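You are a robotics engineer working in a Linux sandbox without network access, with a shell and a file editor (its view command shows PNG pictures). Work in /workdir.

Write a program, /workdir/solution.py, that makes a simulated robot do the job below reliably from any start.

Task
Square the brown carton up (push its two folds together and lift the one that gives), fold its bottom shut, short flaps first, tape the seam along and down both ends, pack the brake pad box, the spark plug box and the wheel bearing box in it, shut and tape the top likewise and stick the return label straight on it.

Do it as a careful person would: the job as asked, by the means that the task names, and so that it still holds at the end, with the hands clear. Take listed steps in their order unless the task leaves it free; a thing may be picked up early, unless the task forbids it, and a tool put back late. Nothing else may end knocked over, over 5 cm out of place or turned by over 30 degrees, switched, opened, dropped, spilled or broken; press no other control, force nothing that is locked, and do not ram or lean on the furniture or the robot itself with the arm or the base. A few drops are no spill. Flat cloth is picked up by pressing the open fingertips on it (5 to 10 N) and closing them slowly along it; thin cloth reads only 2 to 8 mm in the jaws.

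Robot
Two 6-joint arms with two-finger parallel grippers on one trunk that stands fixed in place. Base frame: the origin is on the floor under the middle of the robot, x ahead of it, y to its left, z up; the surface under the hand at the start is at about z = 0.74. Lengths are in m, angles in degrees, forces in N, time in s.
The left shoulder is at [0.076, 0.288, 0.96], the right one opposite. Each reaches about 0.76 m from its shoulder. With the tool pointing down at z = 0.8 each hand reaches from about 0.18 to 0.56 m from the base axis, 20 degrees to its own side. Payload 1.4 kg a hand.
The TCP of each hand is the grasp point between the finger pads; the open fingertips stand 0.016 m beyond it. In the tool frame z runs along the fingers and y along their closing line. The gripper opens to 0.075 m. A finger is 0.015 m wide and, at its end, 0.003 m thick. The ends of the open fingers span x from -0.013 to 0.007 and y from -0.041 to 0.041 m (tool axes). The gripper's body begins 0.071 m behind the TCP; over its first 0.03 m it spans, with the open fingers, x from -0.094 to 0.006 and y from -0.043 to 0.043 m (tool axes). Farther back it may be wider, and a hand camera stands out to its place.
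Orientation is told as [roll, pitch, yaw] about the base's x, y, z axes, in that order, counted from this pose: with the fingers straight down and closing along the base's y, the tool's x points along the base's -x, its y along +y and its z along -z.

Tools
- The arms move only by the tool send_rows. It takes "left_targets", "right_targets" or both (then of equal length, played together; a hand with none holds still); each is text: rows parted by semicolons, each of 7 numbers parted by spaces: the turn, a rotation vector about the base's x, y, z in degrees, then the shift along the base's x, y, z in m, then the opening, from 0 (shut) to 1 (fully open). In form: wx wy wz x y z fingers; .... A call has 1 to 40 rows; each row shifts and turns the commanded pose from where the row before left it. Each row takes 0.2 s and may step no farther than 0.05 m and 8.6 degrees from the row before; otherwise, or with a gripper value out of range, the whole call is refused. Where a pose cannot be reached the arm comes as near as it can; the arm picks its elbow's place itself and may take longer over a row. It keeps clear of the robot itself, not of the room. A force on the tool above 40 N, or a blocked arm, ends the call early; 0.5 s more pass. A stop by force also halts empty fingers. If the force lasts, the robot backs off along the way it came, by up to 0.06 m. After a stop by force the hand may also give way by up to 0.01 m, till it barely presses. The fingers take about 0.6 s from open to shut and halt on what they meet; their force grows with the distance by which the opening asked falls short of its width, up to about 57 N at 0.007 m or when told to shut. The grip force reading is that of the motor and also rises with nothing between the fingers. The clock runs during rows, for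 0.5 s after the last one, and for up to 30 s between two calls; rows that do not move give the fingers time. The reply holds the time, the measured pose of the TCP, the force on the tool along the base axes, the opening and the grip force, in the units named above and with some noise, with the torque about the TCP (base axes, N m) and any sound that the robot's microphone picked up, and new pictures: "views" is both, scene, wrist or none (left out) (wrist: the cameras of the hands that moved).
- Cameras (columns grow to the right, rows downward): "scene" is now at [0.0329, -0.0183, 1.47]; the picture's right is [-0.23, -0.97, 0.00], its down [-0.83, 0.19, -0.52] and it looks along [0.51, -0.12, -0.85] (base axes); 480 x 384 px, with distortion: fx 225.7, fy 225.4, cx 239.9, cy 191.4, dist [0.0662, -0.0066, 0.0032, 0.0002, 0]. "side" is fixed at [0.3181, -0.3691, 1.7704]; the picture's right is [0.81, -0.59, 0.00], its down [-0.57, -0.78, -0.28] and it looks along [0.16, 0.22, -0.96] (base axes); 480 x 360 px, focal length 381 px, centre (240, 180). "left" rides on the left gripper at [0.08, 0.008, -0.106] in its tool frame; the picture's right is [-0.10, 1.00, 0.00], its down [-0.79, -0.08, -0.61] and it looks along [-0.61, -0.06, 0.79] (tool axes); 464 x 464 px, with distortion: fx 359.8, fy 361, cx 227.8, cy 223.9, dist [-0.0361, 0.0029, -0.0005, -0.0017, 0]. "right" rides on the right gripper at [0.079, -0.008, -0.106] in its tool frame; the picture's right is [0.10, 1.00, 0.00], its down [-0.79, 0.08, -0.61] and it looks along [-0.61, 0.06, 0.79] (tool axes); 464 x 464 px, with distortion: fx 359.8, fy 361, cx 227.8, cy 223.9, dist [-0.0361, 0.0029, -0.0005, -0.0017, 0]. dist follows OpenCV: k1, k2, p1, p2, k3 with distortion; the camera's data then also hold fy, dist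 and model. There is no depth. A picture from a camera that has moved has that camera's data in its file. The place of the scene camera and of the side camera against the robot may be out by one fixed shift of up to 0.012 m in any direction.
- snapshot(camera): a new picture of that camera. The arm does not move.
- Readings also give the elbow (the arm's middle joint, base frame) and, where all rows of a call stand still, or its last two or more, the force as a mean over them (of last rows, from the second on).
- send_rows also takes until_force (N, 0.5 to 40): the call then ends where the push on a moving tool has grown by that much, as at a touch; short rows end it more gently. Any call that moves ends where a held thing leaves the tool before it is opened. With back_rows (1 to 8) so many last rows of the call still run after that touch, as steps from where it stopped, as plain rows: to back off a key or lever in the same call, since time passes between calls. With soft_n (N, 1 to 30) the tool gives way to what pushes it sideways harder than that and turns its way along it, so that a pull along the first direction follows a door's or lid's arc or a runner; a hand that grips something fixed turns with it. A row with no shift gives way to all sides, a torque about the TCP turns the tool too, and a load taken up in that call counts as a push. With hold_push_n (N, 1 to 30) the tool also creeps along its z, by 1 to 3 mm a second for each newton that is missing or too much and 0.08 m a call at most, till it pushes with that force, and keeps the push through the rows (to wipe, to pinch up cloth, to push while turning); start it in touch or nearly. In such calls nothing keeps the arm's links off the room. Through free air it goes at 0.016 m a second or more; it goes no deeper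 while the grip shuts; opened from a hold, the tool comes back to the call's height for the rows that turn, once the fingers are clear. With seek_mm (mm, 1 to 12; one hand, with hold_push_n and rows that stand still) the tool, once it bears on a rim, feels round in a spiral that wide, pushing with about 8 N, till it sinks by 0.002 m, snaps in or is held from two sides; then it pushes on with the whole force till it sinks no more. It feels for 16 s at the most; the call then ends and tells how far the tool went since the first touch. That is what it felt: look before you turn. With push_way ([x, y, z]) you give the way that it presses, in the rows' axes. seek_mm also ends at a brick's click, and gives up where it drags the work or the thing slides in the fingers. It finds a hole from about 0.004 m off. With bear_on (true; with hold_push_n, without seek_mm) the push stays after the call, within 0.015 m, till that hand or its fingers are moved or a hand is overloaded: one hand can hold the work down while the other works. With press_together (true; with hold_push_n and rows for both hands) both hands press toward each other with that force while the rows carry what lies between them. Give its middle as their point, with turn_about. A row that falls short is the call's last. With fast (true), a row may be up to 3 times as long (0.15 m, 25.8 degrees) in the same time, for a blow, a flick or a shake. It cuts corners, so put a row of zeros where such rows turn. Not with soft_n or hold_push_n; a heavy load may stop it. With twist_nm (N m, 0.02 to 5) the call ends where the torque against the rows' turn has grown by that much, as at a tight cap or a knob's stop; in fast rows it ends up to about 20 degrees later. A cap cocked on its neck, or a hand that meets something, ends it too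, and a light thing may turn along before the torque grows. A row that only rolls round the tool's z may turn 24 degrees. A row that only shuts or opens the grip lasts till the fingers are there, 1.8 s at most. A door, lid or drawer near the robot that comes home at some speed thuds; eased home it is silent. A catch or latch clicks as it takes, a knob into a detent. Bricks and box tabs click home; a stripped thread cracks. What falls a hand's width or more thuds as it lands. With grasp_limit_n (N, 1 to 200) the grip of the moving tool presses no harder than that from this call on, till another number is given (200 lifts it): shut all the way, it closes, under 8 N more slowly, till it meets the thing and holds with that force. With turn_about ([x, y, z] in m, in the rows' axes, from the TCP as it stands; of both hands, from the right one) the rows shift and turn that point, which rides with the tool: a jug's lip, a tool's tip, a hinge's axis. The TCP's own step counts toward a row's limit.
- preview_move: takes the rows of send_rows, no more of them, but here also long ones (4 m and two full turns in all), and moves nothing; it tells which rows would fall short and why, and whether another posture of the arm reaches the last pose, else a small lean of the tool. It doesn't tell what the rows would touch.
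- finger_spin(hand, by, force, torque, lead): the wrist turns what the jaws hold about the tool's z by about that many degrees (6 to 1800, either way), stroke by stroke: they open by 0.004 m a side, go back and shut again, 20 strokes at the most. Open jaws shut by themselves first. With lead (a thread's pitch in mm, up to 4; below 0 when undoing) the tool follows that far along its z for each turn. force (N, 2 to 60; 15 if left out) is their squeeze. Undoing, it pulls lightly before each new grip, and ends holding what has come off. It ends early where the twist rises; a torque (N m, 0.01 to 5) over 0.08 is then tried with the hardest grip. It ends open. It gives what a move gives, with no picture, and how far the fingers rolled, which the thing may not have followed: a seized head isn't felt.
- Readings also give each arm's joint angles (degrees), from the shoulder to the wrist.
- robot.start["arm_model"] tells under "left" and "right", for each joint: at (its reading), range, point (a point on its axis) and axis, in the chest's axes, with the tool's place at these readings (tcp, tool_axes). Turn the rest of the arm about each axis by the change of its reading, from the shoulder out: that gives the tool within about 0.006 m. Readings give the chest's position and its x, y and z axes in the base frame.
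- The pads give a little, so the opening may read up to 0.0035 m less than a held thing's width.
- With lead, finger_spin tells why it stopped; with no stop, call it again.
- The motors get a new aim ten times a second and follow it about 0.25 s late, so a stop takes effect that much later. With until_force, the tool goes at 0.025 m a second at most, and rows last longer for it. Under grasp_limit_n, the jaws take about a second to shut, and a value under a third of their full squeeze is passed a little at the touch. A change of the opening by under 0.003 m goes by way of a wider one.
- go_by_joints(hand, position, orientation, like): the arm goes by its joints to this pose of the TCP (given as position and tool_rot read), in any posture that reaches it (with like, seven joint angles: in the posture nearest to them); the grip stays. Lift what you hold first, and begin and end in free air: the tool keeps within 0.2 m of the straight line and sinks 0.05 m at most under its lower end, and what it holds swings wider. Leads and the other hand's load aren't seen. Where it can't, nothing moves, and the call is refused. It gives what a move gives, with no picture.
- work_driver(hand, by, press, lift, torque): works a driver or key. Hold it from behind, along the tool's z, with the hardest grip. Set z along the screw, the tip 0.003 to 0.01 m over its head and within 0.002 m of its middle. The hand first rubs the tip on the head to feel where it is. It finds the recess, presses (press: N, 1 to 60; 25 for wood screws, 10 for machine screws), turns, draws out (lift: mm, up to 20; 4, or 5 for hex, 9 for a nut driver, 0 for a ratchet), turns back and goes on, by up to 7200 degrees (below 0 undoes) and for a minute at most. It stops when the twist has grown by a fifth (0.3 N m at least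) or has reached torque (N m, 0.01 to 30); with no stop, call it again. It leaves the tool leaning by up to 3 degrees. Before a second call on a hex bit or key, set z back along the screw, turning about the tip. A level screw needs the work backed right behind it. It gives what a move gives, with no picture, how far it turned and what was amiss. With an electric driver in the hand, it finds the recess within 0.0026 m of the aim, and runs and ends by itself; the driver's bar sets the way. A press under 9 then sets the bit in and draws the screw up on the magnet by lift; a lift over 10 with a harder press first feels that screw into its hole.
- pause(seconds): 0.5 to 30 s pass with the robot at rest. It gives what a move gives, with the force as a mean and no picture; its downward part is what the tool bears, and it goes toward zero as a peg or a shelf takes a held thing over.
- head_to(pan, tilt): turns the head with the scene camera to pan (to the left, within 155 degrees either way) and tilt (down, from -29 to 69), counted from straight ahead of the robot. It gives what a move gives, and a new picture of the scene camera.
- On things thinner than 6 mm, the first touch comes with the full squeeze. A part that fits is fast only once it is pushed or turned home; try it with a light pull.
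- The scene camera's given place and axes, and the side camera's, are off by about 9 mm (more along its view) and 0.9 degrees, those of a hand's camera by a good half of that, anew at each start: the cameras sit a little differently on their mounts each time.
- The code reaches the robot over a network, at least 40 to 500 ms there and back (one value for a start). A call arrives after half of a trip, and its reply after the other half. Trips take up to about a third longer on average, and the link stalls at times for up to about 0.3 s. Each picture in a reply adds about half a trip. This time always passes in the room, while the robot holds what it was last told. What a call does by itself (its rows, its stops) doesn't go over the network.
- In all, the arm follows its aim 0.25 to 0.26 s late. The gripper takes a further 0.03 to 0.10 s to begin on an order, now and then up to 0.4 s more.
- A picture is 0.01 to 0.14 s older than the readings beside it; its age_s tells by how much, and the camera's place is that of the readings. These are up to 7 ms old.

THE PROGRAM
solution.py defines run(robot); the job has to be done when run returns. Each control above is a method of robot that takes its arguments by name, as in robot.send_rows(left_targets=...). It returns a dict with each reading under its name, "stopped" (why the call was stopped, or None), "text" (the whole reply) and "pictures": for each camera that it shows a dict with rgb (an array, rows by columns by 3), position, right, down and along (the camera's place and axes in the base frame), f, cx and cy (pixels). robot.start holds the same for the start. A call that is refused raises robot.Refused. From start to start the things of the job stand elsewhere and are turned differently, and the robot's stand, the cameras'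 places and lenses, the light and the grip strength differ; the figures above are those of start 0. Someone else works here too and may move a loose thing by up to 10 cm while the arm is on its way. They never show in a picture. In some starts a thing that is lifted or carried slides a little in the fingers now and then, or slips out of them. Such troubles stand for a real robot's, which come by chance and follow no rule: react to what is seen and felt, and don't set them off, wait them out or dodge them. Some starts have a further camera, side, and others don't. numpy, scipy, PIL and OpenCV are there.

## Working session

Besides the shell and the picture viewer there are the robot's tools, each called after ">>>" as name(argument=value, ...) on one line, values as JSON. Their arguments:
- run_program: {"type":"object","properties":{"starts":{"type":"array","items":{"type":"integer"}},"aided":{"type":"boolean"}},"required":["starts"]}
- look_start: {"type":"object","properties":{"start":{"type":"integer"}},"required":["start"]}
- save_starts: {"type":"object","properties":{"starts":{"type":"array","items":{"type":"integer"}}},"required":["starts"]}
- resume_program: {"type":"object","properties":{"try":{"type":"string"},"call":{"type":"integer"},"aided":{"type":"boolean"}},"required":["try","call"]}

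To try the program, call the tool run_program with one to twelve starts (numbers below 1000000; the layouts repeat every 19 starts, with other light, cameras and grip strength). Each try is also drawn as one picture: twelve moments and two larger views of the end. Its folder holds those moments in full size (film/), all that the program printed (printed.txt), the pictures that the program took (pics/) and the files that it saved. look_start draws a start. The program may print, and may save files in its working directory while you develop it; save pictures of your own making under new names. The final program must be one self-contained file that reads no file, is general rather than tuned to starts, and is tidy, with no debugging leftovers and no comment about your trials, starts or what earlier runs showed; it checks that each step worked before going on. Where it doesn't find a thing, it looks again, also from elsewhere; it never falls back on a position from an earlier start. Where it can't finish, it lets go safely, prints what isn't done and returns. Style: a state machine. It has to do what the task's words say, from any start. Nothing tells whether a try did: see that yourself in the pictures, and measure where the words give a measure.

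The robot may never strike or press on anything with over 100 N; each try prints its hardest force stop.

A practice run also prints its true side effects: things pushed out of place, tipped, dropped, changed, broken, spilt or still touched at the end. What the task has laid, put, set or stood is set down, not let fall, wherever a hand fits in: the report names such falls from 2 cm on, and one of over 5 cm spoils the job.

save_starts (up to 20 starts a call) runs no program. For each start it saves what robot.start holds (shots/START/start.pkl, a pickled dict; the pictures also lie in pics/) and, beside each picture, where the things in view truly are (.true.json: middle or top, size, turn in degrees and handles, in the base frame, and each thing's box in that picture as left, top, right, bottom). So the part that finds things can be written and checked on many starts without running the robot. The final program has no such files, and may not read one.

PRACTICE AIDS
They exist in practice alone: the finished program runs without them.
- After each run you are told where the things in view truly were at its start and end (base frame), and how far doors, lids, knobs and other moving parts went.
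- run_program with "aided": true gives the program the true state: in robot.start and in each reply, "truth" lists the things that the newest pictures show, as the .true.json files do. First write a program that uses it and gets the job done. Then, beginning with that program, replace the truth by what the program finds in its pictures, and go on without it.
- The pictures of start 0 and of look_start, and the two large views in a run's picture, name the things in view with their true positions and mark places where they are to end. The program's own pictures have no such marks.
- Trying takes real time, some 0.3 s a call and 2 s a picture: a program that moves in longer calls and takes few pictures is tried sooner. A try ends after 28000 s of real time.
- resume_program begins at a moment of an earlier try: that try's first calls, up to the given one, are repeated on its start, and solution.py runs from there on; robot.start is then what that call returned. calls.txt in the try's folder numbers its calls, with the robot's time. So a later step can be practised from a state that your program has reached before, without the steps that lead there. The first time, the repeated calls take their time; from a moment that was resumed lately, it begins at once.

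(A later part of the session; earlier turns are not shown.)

```bash
cd /workdir; sed -n 720,970p src/e_job.py
```

```text
        return 'turn_over' if self.face == 'bottom' else 'take_label'

    # ------------------------------------------------------------ states: turning over and packing

    def turn_over(self):
        """Tip the carton away from the robot twice, so that it stands on its taped bottom."""
        carton = self.carton
        if self.face == 'bottom':
            if not self.is_at('turning', 0.04, 10):
                return self.shift_carton('turning', 'turn_over')
            carton = self.carton = Carton(carton.centre, carton.axes @ turn(180 * X), legs=False)
            self.face = 'top'
        if carton.axes[2, 2] > 0.5:
            return 'pack'
        lying = carton.settled(*self.places['turning'][:2], yawed(90) @ turn(-90 * X))
        if carton.axes[2, 2] < -0.5 or carton.centre[0] < 0.335:
            self.carry(lying)
        else:
            self.carry_by_flap(self.place('packing'))
        self.see_carton()
        return 'turn_over'

    def reach_for(self, name, grasps, more=(), shift=0):
        """The best of these grasps of a box: its worth, the tool's pose in the box's axes, and the box with those axes."""
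        box, blocks = self.things[name], self.everything([name])
        ways = [(box_grasp(turned, *grasp), turned) for grasp in grasps for turned in turnings(box)]
        p, R = stacked([[compose((box.centre + shift + height * Z, box.axes), grasp) for height in (0, 0.07)] for grasp, box in ways])
        worth = self.body.worth('left', p, R, [[*blocks, *more]] * 2, 1.0, margin=0.008)
        return worth.max(), *ways[np.argmax(worth > worth.max() - 0.1)]

    def free_box(self, name):
        """Take a box to where it is out of the way and easy to take again. One that cannot be grasped is first drawn free."""
        box, (worth, *way) = self.things[name], self.reach_for(name, BOX_GRASPS)
        if worth < ENOUGH:
            self.loosen('left', [box], box.centre + box.half[2] * Z, lambda shift: self.reach_for(name, BOX_GRASPS, shift=shift)[0])
        else:
            self.pick_box(name, *way)
            self.set_aside(*self.held)
        self.overview(name)

    def pick_box(self, name, grasp, box):
        """Take a box with the left hand, looking again from close by."""
        body = self.body
        p, R = compose(box, grasp)
        self.hover('left', [(p + 0.08 * Z + offset * R[:, 0], R) for offset in (0.035, 0.018, 0)], 1)
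        box = self.eyes.box_close_by(self.eyes.look('left'), name, box)
        p, R = compose(box, grasp)
        body.descend('left', (p, R))
        body.grip('left', 0, grasp_limit_n=35, rest=1)
        if abs(body.width('left') - 2 * box.half[1]) > 0.008:
            raise Trouble('the hand missed the %s box' % name)
        del self.things[name]
        self.held = name, grasp, box
        body.hold('left', grasp, block_spheres(box.half), BOX_WEIGHT)
        body.track([{'left': (p + height * Z, R)} for height in (0.02, 0.045)], step=0.015)

    def set_aside(self, name, grasp, box):
        """Set the held box down on a free spot to the left of the work."""
        self.body.forget_load('left')
        spots = np.array([vec(x, y, box.centre[2]) for x in np.arange(0.24, 0.62, 0.02) for y in np.arange(0.08, 0.48, 0.02)])
        places = [Block(spot, yawed(degrees) @ box.axes, box.half) for spot in spots[self.eyes.within_table(spots) > 0.04] for degrees in range(-90, 91, 30)]
        blocks, outlines = self.everything() + [self.work_area(left=0.02)], np.array([outline(place)[::2] for place in places])
        room = np.min([distance_to(outlines, block).min(1) for block in blocks], axis=0)
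        room = np.minimum(room, [self.eyes.within_table(points[::9]).min() + 0.045 for points in outlines])
        places, room = zip(*sorted(zip(places, room), key=lambda option: -option[1])[:600])

        def worth_of(grasp, half_turn):
            p, R = stacked([[compose((place.centre + height * Z, place.axes @ yawed(half_turn)), grasp) for height in (0, 0.07)] for place in places])
            return self.body.worth('left', p, R, [[block._replace(half=block.half + 0.012) for block in blocks + [DECK]]] * 2, 1.0, margin=0.008), p, R

        worth, p, R = worth_of(grasp, 0)
        again = np.maximum(*(worth_of(box_grasp(box, *PACKING_GRASP), half_turn)[0] for half_turn in (0, 180)))
        worth = np.min([worth, again, np.array(room) / 0.07, 0 * worth + 0.9], axis=0)
        k = np.argmax(worth - 0.7 * np.linalg.norm(p[:, 0] - box.centre, axis=1) - 0.03 * np.abs(R[:, 0] - box.axes @ grasp[1]).sum((1, 2)))
        print('   aside', name, places[k].centre.round(3), worth[k].round(2))  # DEV
        self.body.hold('left', grasp, block_spheres(box.half), BOX_WEIGHT)
        self.lower_box([(p[k, 0] + height * Z, R[k, 0]) for height in (0.06, 0.035, 0.015, -0.002)], 2 * box.half[1])
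        self.things[name] = standing(box.half, places[k])

    def lower_box(self, way, width):
        """Lower the held box along a way, let go of it at the end, and draw the hand back the same way."""
        body = self.body
        body.travel('left', way[0], self.everything())
        body.track([{'left': pose} for pose in way[:1] + way[:-1] + [(way[-1][0] + 0.006 * Z, way[-1][1])]], step=0.02)
        body.follow({'left': way[-1]}, step=0.006, rest=1)
        body.grip('left', (width + 0.009) / 0.075)
        body.forget_load('left')
        self.held = None
        body.follow({'left': way[-2::-1]}, step=0.02)

    def pack(self):
        """Set the next box down toward the right end, where it leaves the left short flap room to swing in."""
        names = [name for name in BERTHS if name in self.things]
        if not names:
            return 'fold_short'
        if not self.is_at('packing', 0.03, 15):
            return self.shift_carton('packing', 'pack')
        body, carton, name = self.body, self.carton, names[0]
        worth, grasp, box = self.reach_for(name, [PACKING_GRASP])
        if worth < ENOUGH - 0.02 * self.visits['pack']:
            self.free_box(name)
            return 'pack'
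        lane, floor, tilt = BERTHS[name]
        axes, opening = carton.axes @ turn(tilt * X), (2 * box.half[1] + 0.008) / 0.075
        berths = [compose((carton.at(station, lane, 0.008 - HEIGHT / 2 + floor + np.abs(axes[2]) @ box.half), axes), grasp) for station in (-0.025, -0.035, -0.045, -0.055)]
        worth = body.worth('left', *stacked([[pose] for pose in berths]), [self.everything()], opening, margin=0.008)
        print('   pack', name, np.round(worth, 2))  # DEV
        self.pick_box(name, grasp, box)
        self.lower_box(body.climb('left', berths[np.argmax(worth)], self.everything(), TABLE + 0.235, opening)[::-1], 2 * box.half[1])
        self.see_carton()
        return 'pack'

    # ------------------------------------------------------------ states: the label

    def laying(self, station, height, pinch):
        """The left hand's pose when it holds the label over the carton, the label pointing to the right end."""
        R = label_pinch(self.carton.axes @ yawed(180), 30, *pinch[1:])
        return behind(self.carton.at(station, LABEL_LANE, HEIGHT / 2 + CARD + height), R), R

    def pinching(self, label, pinch, back=0.0, height=0.0):
        R = label_pinch(label.axes, *pinch)
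        return behind(label.centre + label.axes @ vec(0.017 - LABEL[0] - back, 0, height - 0.002), R), R

    def best_pinch(self, label, blocks):
        """The worth of the best way to pinch the label and lay it on the carton, and its dip, skew and flip."""
        pinches = [(dip, skew, flip) for dip in (30, 35, 40, 45) for skew in (0, -10, 10, -20, 20, -30, 30, -40, 40) for flip in (1, -1)]
        ways = [[self.pinching(label, pinch, back) for back in (0, 0.05)] + [self.laying(station, 0.02, pinch) for station in (0.04, 0.1)] for pinch in pinches]
        worth = self.body.worth('left', *stacked(ways), [blocks] * 2 + [self.everything()] * 2, 0.35, margin=0.008)
        return max((min(value, 0.7) - (pinch[0] - 30 + abs(pinch[1])) / 200, pinch) for value, pinch in zip(worth, pinches))

    def take_label(self):
        """Pinch the end of the label that juts out, and peel it off the feeder."""
        body, feeder, others = self.body, self.things['feeder'], self.obstacles(['label'])
        x, y, toward = self.places['taping']
        beside = self.carton.settled(x, y, yawed(toward)).blocks()
        cramped = self.best_pinch(label_on(feeder), others + beside)[0] < self.best_pinch(label_on(feeder), others)[0] - 0.11
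        self.places.setdefault('labelling', (x, y - 0.07 * cramped, toward))
        if not self.is_at('labelling', 0.04, 20):
            return self.shift_carton('labelling', 'take_label')
        label = self.eyes.label_close_by(self.look_at('left', label_on(feeder).centre, 0.4 * feeder.axes[:, 0] - Z, 0.22), feeder)
        worth, pinch = self.best_pinch(label, self.everything(['label']))
        pinch = globals().get('PINCH', pinch)  # DEV
        print('   label', pinch, round(worth, 2), cramped, label.centre - label_on(feeder).centre)  # DEV
        self.approach({'left': (*self.pinching(label, pinch, 0.055), 0.35)}, [feeder._replace(half=0.85 * FEEDER)])
        lag = body.track([{'left': self.pinching(label, pinch, back)} for back in (0.045, 0.04, 0.03, 0.015, 0, 0)], step=0.015)
        body.grip('left', 0, grasp_limit_n=200, rest=2)
        self.pinch, self.steady = pinch, {'stand', 'feeder'}
        peeling = ((0.005, 0.005), (0.012, 0.015), (0.025, 0.03), (0.04, 0.05), (0.06, 0.08), (0.07, 0.11))
        body.track([{'left': self.pinching(label, pinch, *way)} for way in peeling], loads=lag, step=0.01)
        body.load['left'] = np.array([(0, 0, 0.05, 0.04), (0, 0, 0.1, 0.04)])
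        return 'stick_label'

    def stick_label(self):
        """Lay the label beside the seam from its free end on, press that end, let go of the other, and dab it all down."""
        body, carton, top = self.body, self.carton, HEIGHT / 2 + CARD
        R = self.best_axes('right', leanings((30, 40, 20), heading(carton.axes[:, 0]) + vec(0, -20, -40, 20), (0, 90, -90)),
                           [carton.at(station, LABEL_LANE, top + 0.005) for station in (-0.045, 0.045)], self.obstacles(), 0.5)

        def laying(station, height):
            return {'left': self.laying(station, height, self.pinch)}

        def dabbing(station, height, force=0.0):
            return (*body.bearing('right', carton.at(station, LABEL_LANE, top + height), R, -force * Z), 0.5)

        self.approach({**laying(0.012, 0.12), 'right': dabbing(-0.11, 0.08)})
        body.forget_load('left')
        if self.eyes.has_label(self.eyes.look(), self.things['feeder']):
            self.pinch = None
            raise Trouble('the hand missed the label')
        lowering = ((0.012, 0.1), (0.012, 0.085), (0.012, 0.07), (0.015, 0.06), (0.024, 0.045), (0.031, 0.03), (0.036, 0.015), (0.038, 0.006))
        lag = body.track([laying(*way) for way in lowering], step=0.01)
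        for station in (-0.045, -0.02):
            body.follow({'right': [dabbing(station, 0.025), dabbing(station, 0, 8)]}, step=0.01, rest=1)
        body.grip('left', 0.15, rest=1)
        leaving, self.pinch = [laying(*way) for way in ((0.05, 0.008), (0.065, 0.01), (0.08, 0.015), (0.11, 0.03), (0.14, 0.06))], None
        body.track(leaving, loads=lag, step=0.01)
        body.bring({'left': PARKED['left']}, self.everything())
        for last, station in ((-0.02, 0.005), (0.005, 0.028), (0.028, 0.047)):
            body.follow({'right': [dabbing(last, 0.02), dabbing(station, 0.02), dabbing(station, 0, 8)]}, step=0.01, rest=1)
        body.follow({'right': dabbing(0.047, 0.05)}, step=0.02)
        return 'check_label'

    def check_label(self):
        carton = self.see_carton()
        label = self.eyes.label_on_carton(self.eyes.look(), carton, LABEL_LANE)
        print('The label lies %.0f degrees off the seam.' % wrap(heading(label.axes[:, 0]) - heading(carton.axes[:, 0]), 180))
        return 'return_gun'

    def return_gun(self):
        """Lay the gun where it was found; after a near miss, aim as far to the other side."""
        gun, home = self.see_gun(), self.gun_home
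        miss = gun[0] + gun[1] @ GUN_MIDDLE - home[0] - home[1] @ GUN_MIDDLE
        if np.linalg.norm(miss) < 0.02 + 0.005 * self.visits['return_gun'] and np.linalg.norm(turn_of(gun[1] @ home[1].T)) < 15:
            return 'done'
        self.move_gun((home[0] - miss * (self.visits['return_gun'] > 1 and np.linalg.norm(miss) < 0.045), home[1]))
        return 'return_gun'

    # ------------------------------------------------------------ the machine

    def step(self, state):
        """Run one state. A trouble leads to recovery, and a state that keeps failing leads to giving up."""
        self.visits[state] += 1
        if self.visits[state] > MOST_VISITS or self.failures[state] > MOST_FAILURES:
            return 'give_up'
        try:
            return getattr(self, state)()
        except Trouble as trouble:
            print('Trouble in %s: %s.' % (state, trouble))
            self.failures[state] += 1
            if state != 'recover':
                self.interrupted = state
            return 'recover'

    def withdraw(self):
        """Get the hands out of what they were doing, and set down what they still hold."""
        body = self.body
        if self.grasp and body.width('right') < 0.01:
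            self.grasp, self.gun = None, self.gun_place
            body.forget_load('right')
        if self.held and body.width('left') < 0.02:
            self.things[self.held[0]], self.held = self.held[2], None
            body.forget_load('left')
        body.follow({h: body.pose(h) for h in HANDS}, step=0.015)
        for h, holding in zip(HANDS, (self.held, self.grasp)):
            if not holding and body.opening[h] < 0.1 and body.width(h) > 0.0002:
                body.grip(h, 0.8, grasp_limit_n=200)
            body.back_out(h, self.everything())
        if self.grasp:
            self.put_gun(self.gun_place)
        if self.held:
            self.set_aside(*self.held)
        self.park()

    def recover(self):
        self.withdraw()
        if self.interrupted not in ('survey', 'stand_up', 'check_standing'):
            self.see_carton() if self.carton else self.see_blank()
        return RETRIES.get(self.interrupted, self.interrupted)

    def give_up(self):
        with suppress(Trouble):
            self.withdraw()
        print('Not done: everything from the step "%s" on, at the %s of the carton.' % (self.interrupted, self.face))
        return 'done'


def run(robot):
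    body = Body(robot)
    job, state = Job(body, Eyes(body)), 'survey'
    while state != 'done':
        state = job.step(state)
```

```bash
cd /workdir; cat src/a_geo.py src/b_body.py
```

```text
import math
import re
from collections import Counter, namedtuple
from contextlib import suppress
from functools import partial, reduce

import cv2
import numpy as np
from scipy.optimize import least_squares
from scipy.spatial.transform import Rotation

X, Y, Z = np.eye(3)
HANDS = ('left', 'right')
SIDE = {'left': 1, 'right': -1}
OTHER = {'left': 'right', 'right': 'left'}
DOWN = np.diag([-1.0, 1.0, -1.0])
TIP = 0.016


# ---------------------------------------------------------------- geometry

def vec(*values):
    return np.array(values, float)


def unit(v):
    return v / np.linalg.norm(v, axis=-1, keepdims=True)


def turn(degrees):
    """The rotation matrix of a rotation vector given in degrees."""
    return Rotation.from_rotvec(np.radians(degrees)).as_matrix()


def turn_of(R):
    return np.degrees(Rotation.from_matrix(R).as_rotvec())


def yawed(degrees):
    return turn(degrees * Z)


def heading(v):
    return math.degrees(math.atan2(v[1], v[0]))


def wrap(degrees, period=360.0):
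    return (degrees + period / 2) % period - period / 2


def tool(roll, pitch, yaw):
    """The tool's axes (as columns) for an orientation as the robot tells it."""
    return Rotation.from_euler('xyz', [roll, pitch, yaw], degrees=True).as_matrix() @ DOWN


def behind(tip, R):
    """The TCP that puts the fingertips at tip."""
    return tip - TIP * R[..., 2]


def compose(a, b):
    return a[0] + a[1] @ b[0], a[1] @ b[1]


def invert(a):
    return -a[1].T @ a[0], a[1].T


def stacked(ways):
    """The positions and the axes of lists of poses, as two arrays."""
    return tuple(np.array([[pose[k] for pose in way] for way in ways]) for k in (0, 1))


Block = namedtuple('Block', 'centre axes half')


def distance_to(points, block):
    """Signed distance of points from a block."""
    d = np.abs((points - block.centre) @ block.axes) - block.half
    return np.linalg.norm(np.maximum(d, 0), axis=-1) + np.minimum(d.max(-1), 0)


def outline(block):
    """Eighty points round a block's middle plane."""
    k = np.linspace(-1, 1, 20)
    rim = np.vstack([np.c_[k, 0 * k + s, 0 * k] for s in (1, -1)] + [np.c_[0 * k + s, k, 0 * k] for s in (1, -1)])
    return block.centre + (rim * block.half) @ block.axes.T


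def block_spheres(half):
    return np.array([(*((half - 0.012) * (i, j, k)), 0.015) for i in (-1, 0, 1) for j in (-1, 1) for k in (-1, 1)])


# ---------------------------------------------------------------- the arms

def hand_spheres(opening):
    """Spheres (x, y, z, radius) that cover the gripper, in tool axes. The fingertips come first."""
    gap = 0.0375 * opening
    finger = [(-0.007, 0.001, 0.012, 0.004), (0.002, 0.001, 0.012, 0.004), (-0.017, 0.003, -0.002, 0.005),
              (0.001, 0.003, -0.002, 0.005), (-0.032, 0.005, -0.018, 0.007), (-0.016, 0.005, -0.018, 0.007),
              (0.0, 0.006, -0.018, 0.007), (-0.048, 0.008, -0.035, 0.009), (-0.025, 0.009, -0.035, 0.01),
              (-0.003, 0.011, -0.035, 0.011), (-0.072, 0.016, -0.058, 0.014), (-0.04, 0.018, -0.057, 0.016),
              (-0.007, 0.02, -0.057, 0.016)]
    spheres = [(x, s * (gap + y), z, r) for x, y, z, r in finger for s in (1, -1)]
    spheres += [(x, y, -0.083, 0.016) for x in (-0.08, -0.044, -0.008) for y in (-0.029, 0, 0.029)]
    spheres += [(-0.044, 0, z, 0.034) for z in (-0.11, -0.14, -0.17)]
    spheres += [(x, 0, -0.117, 0.009) for x in (0.005, 0.02, 0.035, 0.05, 0.065)] + [(0.087, 0, -0.113, 0.021)]
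    return np.array(spheres)


class Arm:
    """Closed-form kinematics of one arm, derived from the model that the robot gives.

    Angles (radians): heading, lean of the upper arm, elbow, wrist pitch, wrist swing and wrist roll.
    """
    JOINTS = [0, 1, 3, 4, 5, 6]
    STIFFNESS = vec(80, 80, 80, 12, 12, 12)
    MOST_LEAD = 0.047

    def __init__(self, model, chest):
        at, span, point, axis = (np.array(model[k], float)[self.JOINTS] for k in ('at', 'range', 'point', 'axis'))
        point, tcp, R = point + chest, np.array(model['tcp']) + chest, np.array(model['tool_axes']).T
        reach = np.linalg.lstsq(np.column_stack([R[:, 2], -axis[4]]), point[4] - point[5], rcond=None)[0][0]
        wrist = point[5] + reach * R[:, 2]
        self.base = vec(point[0][0], point[0][1], point[1][2])
        self.offset = np.linalg.norm(point[1] - self.base)
        self.links = np.linalg.norm([point[2] - point[1], point[3] - point[2], wrist - point[3]], axis=1)
        self.wrist = R.T @ (wrist - tcp)
        q = self.angles(tcp, R)[0]
        sense = np.sign((self.chain(q)[3] * axis).sum(1))
        self.limits = np.sort(q[:, None] + sense[:, None] * np.radians(span - at[:, None]), axis=1)
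        self.errors = np.zeros(6)

    def calibrate(self, errors):
        """Note by how much the joints truly stand beyond their readings."""
        self.limits, self.errors = self.limits + (errors - self.errors)[:, None], errors

    def true(self, pose):
        return self.chain(self.angles(*pose)[0] + self.errors)[:2]

    def told(self, pose):
        return self.chain(self.angles(*pose)[0] - self.errors)[:2]

    def angles(self, p, R):
        """The joint angles for TCP poses, and the length that the arm has to spare there."""
        w = p + R @ self.wrist - self.base
        yaw = np.arctan2(w[..., 1], w[..., 0])
        out = np.stack([np.cos(yaw), np.sin(yaw), 0 * yaw], -1)
        z = R[..., 2]
        swing = np.arcsin(np.clip((z * np.cross(Z, out)).sum(-1), -1, 1))
        pitch = np.arctan2((z * out).sum(-1), -z[..., 2])
        hinge = -out * np.cos(pitch)[..., None] - Z * np.sin(pitch)[..., None]
        roll = np.arctan2((hinge * R[..., 1]).sum(-1), (hinge * R[..., 0]).sum(-1))
        a, b, c = self.links
        r = np.hypot(w[..., 0], w[..., 1]) - self.offset - c * np.sin(pitch)
        h = w[..., 2] + c * np.cos(pitch)
        far = np.hypot(r, h)
        lean = np.arctan2(r, h) - np.arccos(np.clip((a * a + far * far - b * b) / (2 * a * far), -1, 1))
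        elbow = np.pi - np.arccos(np.clip((a * a + b * b - far * far) / (2 * a * b), -1, 1))
        return np.stack([yaw, lean, elbow, np.pi - pitch - lean - elbow, swing, roll], -1), a + b - far

    def room(self, p, R):
        """Degrees left to the nearest joint limit; below zero, the pose is out of reach."""
        q, spare = self.angles(p, R)
        to_limit = np.degrees(np.minimum(q - self.limits[:, 0], self.limits[:, 1] - q)).min(-1)
        return np.minimum(np.minimum(to_limit, spare * 1500), 80 - np.degrees(np.abs(q[..., 4])))

    def eased(self, p, R):
        """The nearest pose that keeps off the limits of the wrist and of the reach; it keeps the place if it can."""
        for _ in range(8):
            q, spare = self.angles(p, R)
            within = np.clip(q, self.limits[:, 0] + 0.04, self.limits[:, 1] - 0.04)
            if spare < 0.004:
                points = self.chain(q)[2]
                p = p + (0.0045 - spare) * unit(points[1] - points[3])
            elif np.abs(q - within).max() > 0.002:
                R = self.chain(within)[1]
            else:
                break
        return self.chain(within)[:2] if spare >= 0.004 else (p, R)

    def chain(self, q):
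        """TCP, tool axes, and a point and the axis of each joint."""
        yaw, lean, elbow, bend, swing, roll = (q[..., i, None] for i in range(6))
        out = np.cos(yaw) * X + np.sin(yaw) * Y
        across = np.cross(Z, out)
        pitch = np.pi - bend - lean - elbow
        shoulder = self.base + self.offset * out
        middle = shoulder + self.links[0] * (np.sin(lean) * out + np.cos(lean) * Z)
        end = middle + self.links[1] * (np.sin(lean + elbow) * out + np.cos(lean + elbow) * Z)
        link = np.sin(pitch) * out - np.cos(pitch) * Z
        wrist = end + self.links[2] * link
        z = np.cos(swing) * link + np.sin(swing) * across
        hinge = -np.cos(pitch) * out - np.sin(pitch) * Z
        x = np.cos(roll) * hinge - np.sin(roll) * np.cross(z, hinge)
        R = np.stack([x, np.cross(z, x), z], -1)
        points = np.stack([self.base + 0 * out, shoulder, middle, end, wrist, wrist], -2)
        return wrist - R @ self.wrist, R, points, np.stack([Z + 0 * out, across, across, across, -hinge, -z], -2)

    def yielding(self, p, R, loads):
        """The commanded angles under which the soft arm rests at (p, R) while it exerts these (point, force) loads.

        Where the command would lead so far that the arm would count as blocked, only a share of the loads is exerted.
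        """
        q = self.angles(p, R)[0]
        _, _, points, axes = self.chain(q)
        give = sum(np.cross(axes, at[..., None, :] - points) @ force for at, force in loads) / self.STIFFNESS
        lead = np.linalg.norm(self.chain(q + give)[0] - p, axis=-1) - 0.0036 * np.linalg.norm(sum(force for _, force in loads))
        share = self.MOST_LEAD / np.maximum(lead, self.MOST_LEAD)
        return q + give * share[..., None], share

    def pushing(self, p, R, loads):
        return self.chain(self.yielding(p, R, loads)[0])[:2]

    def spheres(self, q, carried):
        """Centres and radii of spheres that cover the arm and what is fixed to its tool."""
        p, R, points, axes = self.chain(q)
        _, shoulder, middle, end, wrist, _ = (points[..., i, :] for i in range(6))
        top = axes[..., 4, :]
        links = [wrist + 0.04 * top, wrist + 0.07 * top, end + 0.05 * top, end]
        links += [middle + k * (end - middle) for k in (0.8, 0.6, 0.4, 0.2, 0.0)]
        links += [shoulder + k * (middle - shoulder) for k in (0.75, 0.5, 0.25, 0.0)]
        on_tool = p[..., None, :] + carried[:, :3] @ np.swapaxes(R, -1, -2)
        radii = np.r_[carried[:, 3], 0.036, 0.036, 0.032, 0.045, [0.043] * 4, 0.06, [0.045] * 3, 0.06]
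        return np.concatenate([on_tool, np.stack(links, -2)], -2), radii


class Trouble(Exception):
    """A step did not work."""


class NoWay(Trouble):
    """No collision-free way was found."""


TABLE = 0.74
DECK, MAST, HEAD = (Block(vec(*centre), np.eye(3), vec(*half)) for centre, half in (
    ((-0.04, 0, 0.7), (0.209, 0.42, 0.168)), ((-0.06, 0, 1.2), (0.045, 0.04, 0.35)), ((-0.01, 0, 1.43), (0.09, 0.09, 0.12))))
FIXTURES = [Block(vec(0.5, 0, TABLE - 0.2), np.eye(3), vec(1, 2, 0.2)), DECK, MAST, HEAD]


class Body:
    """The robot's calls, the commanded poses that persist between them, and moves that keep clear of things."""

    def __init__(self, robot):
        self.robot = robot
        self.reading = robot.start
        self.arms = {h: Arm(robot.start['arm_model'][h], np.array(robot.start['chest position'])) for h in HANDS}
        self.aim = {h: self.pose(h) for h in HANDS}
        self.opening = {h: 1.0 for h in HANDS}
        self.load = {h: np.zeros((0, 4)) for h in HANDS}
        self.weight = {h: 0.0 for h in HANDS}
        self.sounds, self.adrift = Counter(), set(HANDS)
        self.random = np.random.default_rng(0)

    def call(self, name, **arguments):
        try:
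            reply = getattr(self.robot, name)(**arguments)
        except self.robot.Refused as refusal:
            raise Trouble('a call was refused: %s' % refusal)
        self.reading = {**self.reading, **reply}
        self.sounds.update(re.findall(r'\w+', ' '.join(re.findall(r'heard:(.*)', reply['text']))))
        return reply

    def read_pose(self, h):
        return np.array(self.reading[h + '_position']), tool(*self.reading[h + '_tool_rot'])

    def pose(self, h):
        return self.arms[h].true(self.read_pose(h))

    def calibrate(self, h, errors):
        told = self.arms[h].told(self.aim[h])
        self.arms[h].calibrate(errors)
        self.aim[h] = self.arms[h].true(told)

    def force(self, h):
        return np.array(self.reading[h + '_ft_force'])

    def width(self, h):
        return self.reading[h + '_opening']

    def follow(self, paths, step=0.04, swing=8.0, rest=0, **options):
        """Send the hands through lists of poses, side by side. A third entry in a pose sets the opening."""
        paths = {h: [path] if isinstance(path, tuple) else list(path) for h, path in paths.items()}
        rows, aims = {h: [] for h in paths}, {h: [] for h in paths}
        now, opening = {h: self.arms[h].told(self.aim[h]) for h in paths}, dict(self.opening)
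        for i in range(max(map(len, paths.values()))):
            goals = {h: path[min(i, len(path) - 1)] for h, path in paths.items()}
            goals = {h: self.arms[h].told(self.arms[h].eased(*goal[:2])) + goal[2:] for h, goal in goals.items()}
            moves = {h: (turn_of(goals[h][1] @ now[h][1].T), goals[h][0] - now[h][0]) for h in paths}
            count = max(1, *(math.ceil(max(np.linalg.norm(w) / swing, np.linalg.norm(d) / step)) for w, d in moves.values()))
            for h, (w, d) in moves.items():
                opening[h] = goals[h][2] if len(goals[h]) > 2 else opening[h]
                rows[h] += [np.r_[w / count, d / count, opening[h]]] * count
                aims[h] += [(now[h][0] + d * k / count, turn(w * k / count) @ now[h][1]) for k in range(1, count + 1)]
                now[h] = goals[h][:2]
        for h in paths:
            rows[h] += [np.r_[np.zeros(6), opening[h]]] * rest
            aims[h] += aims[h][-1:] * rest
        first, total, lost = 0, len(rows[min(rows)]), 0.0
        while first < total:
            last = min(first + 40, total)
            text = {h + '_targets': ';'.join(' '.join('%.6f' % v for v in row) for row in rows[h][first:last]) for h in paths}
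            reply = self.call('send_rows', views='none', **text, **options)
            for h, row, far, angle in re.findall(r'(left|right) hand out of reach.*?row (\d+):.*?short by ([\d.]+) m and ([\d.]+)', reply['text']):
                last, lost = min(last, first + int(row)), lost + float(far) / 0.012 + float(angle) / 10
                self.adrift.add(h)
            cut_short, first = reply['stopped'] or lost > 1, last
            for h in paths:
                self.aim[h] = self.pose(h) if cut_short else self.arms[h].true(aims[h][last - 1])
                self.opening[h] = rows[h][last - 1][6]
            if cut_short:
                self.adrift.update(paths)
                raise Trouble('a move was cut short: %s' % (reply['stopped'] or 'out of reach'))

    def track(self, ways, limit=15.0, gain=0.8, loads=None, **options):
        """Follow poses one by one, adding to each command what the soft arms lagged behind the one before."""
        lag = {h: np.zeros(6) for h in ways[0]} if loads is None else loads
        for way in ways:
            goal = {h: self.arms[h].angles(*way[h][:2])[0] for h in way}
            self.follow({h: (*self.arms[h].chain(goal[h] + lag[h])[:2], *way[h][2:]) for h in way}, **options)
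            for h in way:
                lag[h] = lag[h] + gain * (goal[h] - self.arms[h].angles(*self.pose(h))[0])
                lag[h] *= min(1.0, limit / max(np.linalg.norm(self.force(h)), 1.0))
        return lag

    def descend(self, h, pose):
        """Lower a hand round a thing on the table, the last of the way slowly."""
        lag = self.track([{h: (pose[0] + height * Z, pose[1])} for height in (0.055, 0.04, 0.02)], step=0.02)
        self.track([{h: (pose[0] + height * Z, pose[1])} for height in (0.008, 0.002)], loads=lag, step=0.005)

    def lags(self, poses, distance):
        return any(np.linalg.norm(self.pose(h)[0] - pose[0]) > distance for h, pose in poses.items())

    def grip(self, h, opening, **options):
        self.follow({h: (*self.aim[h], opening)}, **options)

    def shift(self, moves, **options):
        self.follow({h: (self.aim[h][0] + d, self.aim[h][1]) for h, d in moves.items()}, **options)

    def hold(self, h, grasp, spheres, weight):
        """Note that a hand holds a thing: the tool's pose and covering spheres, both in the thing's axes."""
        origin, axes = invert(grasp)
        self.load[h], self.weight[h] = np.c_[origin + spheres[:, :3] @ axes.T, spheres[:, 3]], weight

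    def forget_load(self, h):
        self.load[h], self.weight[h] = np.zeros((0, 4)), 0.0

    def upheld(self, h, pose, loads=()):
        """The command under which a hand rests at a pose while it bears what it holds and exerts these loads."""
        if not self.weight[h]:
            return pose
        p, R = pose[:2]
        return self.arms[h].pushing(p, R, [(p + R @ self.load[h][:, :3].mean(0), self.weight[h] * Z), *loads]) + tuple(pose[2:])

    def cover(self, h, opening=None):
        return np.vstack([hand_spheres(self.opening[h] if opening is None else opening), self.load[h]])

    def gaps(self, h, q, blocks, opening=None, other=None):
        """For joint angles q, each sphere's gap to the blocks and to the other arm, and the spheres' centres."""
        centres, radii = self.arms[h].spheres(q, self.cover(h, opening))
        gap = np.min([distance_to(centres, block) for block in blocks + FIXTURES], axis=0)
        gap[..., -2:] = 1.0
        if other is not False:
            arm = self.arms[OTHER[h]]
            spots, sizes = arm.spheres(arm.angles(*(other or self.pose(OTHER[h])))[0], self.cover(OTHER[h]))
            large = sizes > 0.0135
            large[:2] = True
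            square = (centres ** 2).sum(-1)[..., None] + (spots[large] ** 2).sum(-1) - 2 * centres @ spots[large].T
            gap = np.minimum(gap, (np.sqrt(np.maximum(square, 0)) - sizes[large]).min(-1) - 0.01)
        return gap - radii, centres

    def route(self, h, start, goal, blocks, margin=0.025):
        """Joint angles along a way from start to goal that keeps off the blocks."""
        arm = self.arms[h]
        ends = np.array([arm.angles(*start)[0], arm.angles(*goal)[0]])
        end_gaps, end_centres = self.gaps(h, ends, blocks)
        low, high = np.minimum(arm.limits[:, 0] + 0.1, ends.min(0)), np.maximum(arm.limits[:, 1] - 0.1, ends.max(0))
        low[2], low[4], high[4] = min(0.4, ends[:, 2].min()), min(-1.3, ends[:, 4].min()), max(1.3, ends[:, 4].max())

        def ways(vias, count):
            knots = np.concatenate([np.tile(ends[0], (len(vias), 1, 1)), vias, np.tile(ends[1], (len(vias), 1, 1))], 1)
            k = np.arange(1, count + 1)[:, None] / count
            return np.concatenate([knots[:, i, None] * (1 - k) + knots[:, i + 1, None] * k for i in range(3)], 1)

        def rate(vias, count=9):
            q = ways(vias, count)
            gap, centres = self.gaps(h, q, blocks)
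            near = [end_gaps[i] + 0.25 * np.linalg.norm(centres - end_centres[i], axis=-1) for i in (0, 1)]
            lack = np.maximum(np.minimum(margin, np.minimum(*near)) - gap, 0).max(-1)
            length = np.linalg.norm(np.diff(q, axis=1, prepend=np.tile(ends[0], (len(q), 1, 1))) * [1, 1, 1, .5, .5, .3], axis=-1)
            return length.sum(1) + 150 * lack.max(1) + 300 * lack.mean(1), lack.max(1)

        straight = ends[0] + vec(1 / 3, 2 / 3)[:, None] * (ends[1] - ends[0])
        best = straight
        if rate(best[None], 16)[1][0] > 0.003:
            lifts = [vec(0, -a, -b, 0, 0, 0) for a in (0.1, 0.3, 0.6) for b in (-0.3, 0, 0.25, 0.5)]
            pool = np.array([base + lift for base in (straight, ends) for lift in lifts] + [straight])
            for spread in (0.4, 0.3, 0.2, 0.15, 0.1, 0.07, 0.05, 0.03):
                pool = np.clip(pool, low, high)
                elite = pool[np.argsort(rate(pool)[0])[:4]]
                best = elite[0]
                if spread < 0.15 and rate(best[None], 16)[1][0] < 0.003:
                    break
                noise = self.random.normal(0, spread, (36, 2, 6)) * (self.random.random((36, 2, 6)) < 0.5)
                pool = np.concatenate([elite, np.repeat(elite, 9, 0) + noise])
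            if rate(best[None], 16)[1][0] > 0.7 * margin:
                raise NoWay('no free way for the %s hand' % h)
        return np.vstack([ends[0], ways(best[None], 30)[0]])

    def travel(self, h, goal, blocks, step=0.045, swing=8.0):
        """Take one hand to a pose through free air; out of a narrow place and into one, by way of the air above it."""
        ascent, descent = [self.pose(h) if self.weight[h] else self.aim[h]], [goal[:2]]
        try:
            q = self.route(h, ascent[0], descent[0], blocks)
        except NoWay:
            ascent, descent = (self.climb(h, end, blocks, min(end[0][2] + 0.07, TABLE + 0.24), None) for end in ascent + descent)
            q = self.route(h, ascent[-1], descent[-1], blocks)
        p, R = self.arms[h].chain(q)[:2]
        cost = np.maximum(np.linalg.norm(np.diff(p, axis=0), axis=1) / step,
                          np.linalg.norm(turn_of(R[1:] @ R[:-1].transpose(0, 2, 1)), axis=1) / swing)
        marks, spent = [], 0
        for i, c in enumerate(cost):
            if spent + c > 1:
                marks.append(i)
                spent = 0
            spent += c
        way = ascent[1:] + [(p[i], R[i]) for i in marks] + descent[:0:-1] + [goal]
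        self.follow({h: [self.upheld(h, pose) for pose in way]}, step=step * 1.08, swing=swing * 1.06)

    def climb(self, h, pose, blocks, height, opening):
        """Poses that lead up out of a narrow place, each with the most room that is to be had near the one below."""
        arm, way = self.arms[h], [pose]
        while way[-1][0][2] < height:
            change = np.zeros(6)
            for spread in (1, 0.6, 0.3, 0.15):
                trials = np.vstack([change, change + self.random.normal(0, spread, (100, 6)) * (1, 1, 0, 1, 1, 1)])
                p, R = way[-1][0] + 0.03 * Z + 0.008 * trials[:, :3], turn(4 * trials[:, 3:]) @ way[-1][1]
                gap = self.gaps(h, arm.angles(p, R)[0], blocks, opening, False)[0].min(-1)
                merit = np.minimum(gap, 0.025) + 0.003 * np.minimum(arm.room(p, R) - 6, 0) - 0.001 * (trials ** 2).sum(1)
                change = trials[np.argmax(merit)]
            way.append((p[np.argmax(merit)], R[np.argmax(merit)]))
        return way

    def back_out(self, h, blocks):
        """Draw a hand that is near to things back along its fingers, and up into free air."""
        p, R = self.aim[h]
        spots = np.array([p, p + 0.015 * Z - 0.03 * R[:, 2], p + 0.03 * Z - 0.012 * R[:, 2]])
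        gaps = self.gaps(h, self.arms[h].angles(spots, np.array([R] * 3))[0], blocks, None, False)[0].min(1)
        if gaps[0] < 0.015:
            start = spots[1 if gaps[1] > min(gaps[2], 0.005) - 0.005 else 2], R
            self.follow({h: self.climb(h, start, blocks, min(start[0][2] + 0.12, TABLE + 0.3), None)}, step=0.012, swing=4)

    def settle(self):
        """Make the robot's commanded poses the ones that are noted here, where a move that was cut short has parted them."""
        while self.adrift:
            h = self.adrift.pop()
            p, R = self.arms[h].told(self.aim[h])
            self.call('go_by_joints', hand=h, position=p.tolist(), orientation=Rotation.from_matrix(R @ DOWN).as_euler('xyz', degrees=True).tolist())

    def worth(self, h, p, R, scenes, opening=None, others=None, margin=0.015, touching=True):
        """How good each way (first axis) through poses (second axis) is: 1 for ample room, below 0 for none.

        scenes holds the blocks at each pose. Fingers that are touching need less room toward their tips.
        """
        room = self.arms[h].room(p, R).min(-1)
        worth = np.minimum(room / 10, 1.0) - 5 * (room < 2)
        able = np.nonzero(room >= 2)[0]
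        for k, blocks in enumerate(scenes if len(able) else []):
            q = self.arms[h].angles(p[able, k], R[able, k])[0]
            gap = self.gaps(h, q, blocks, opening, others[k] if others else False)[0]
            need = np.full(gap.shape[-1], margin)
            if touching:
                gap[:, :4] = 1.0
                need[4:26] = np.minimum(margin, 0.15 * (TIP - hand_spheres(0)[4:26, 2]))
            worth[able] = np.minimum(worth[able], (gap / need).min(-1))
        return worth

    def bearing(self, h, tip, R, force):
        """The command under which the fingertips rest at tip and exert that force."""
        return self.arms[h].pushing(behind(tip, R), R, [(tip, force)])

    def tip(self, h):
        p, R = self.pose(h)
        return p + TIP * R[:, 2]

    def bring(self, goals, blocks):
        """Take the hands to their poses one after the other, setting the opening first."""
        for order in (list(goals), list(goals)[::-1]):
            try:
                for h in order:
                    if len(goals[h]) > 2 and abs(goals[h][2] - self.opening[h]) > 0.01:
                        self.opening[h] = goals[h][2]
                    if np.linalg.norm(goals[h][0] - self.aim[h][0]) + np.abs(goals[h][1] - self.aim[h][1]).sum() > 1e-3:
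                        self.travel(h, goals[h], blocks)
                return
            except NoWay as trouble:
                failure = trouble
        raise failure


def side_by_side(ways):
    """A list of poses for each hand, from a list of moments that each hold a pose for each hand."""
    return {h: [way[h] for way in ways] for h in ways[0]}


def leaning(toward, tilt, spin=0):
    return leanings([tilt], [toward], [spin])[0]


def leanings(tilts, headings, spins):
    """Tool axes for each tilt from straight down, toward each heading, with each spin about the fingers."""
    grid = np.array(np.meshgrid(headings, tilts, spins, indexing='ij')).reshape(3, -1).T
    return Rotation.from_euler('ZYZ', grid * [1, -1, 1], degrees=True).as_matrix() @ DOWN
```

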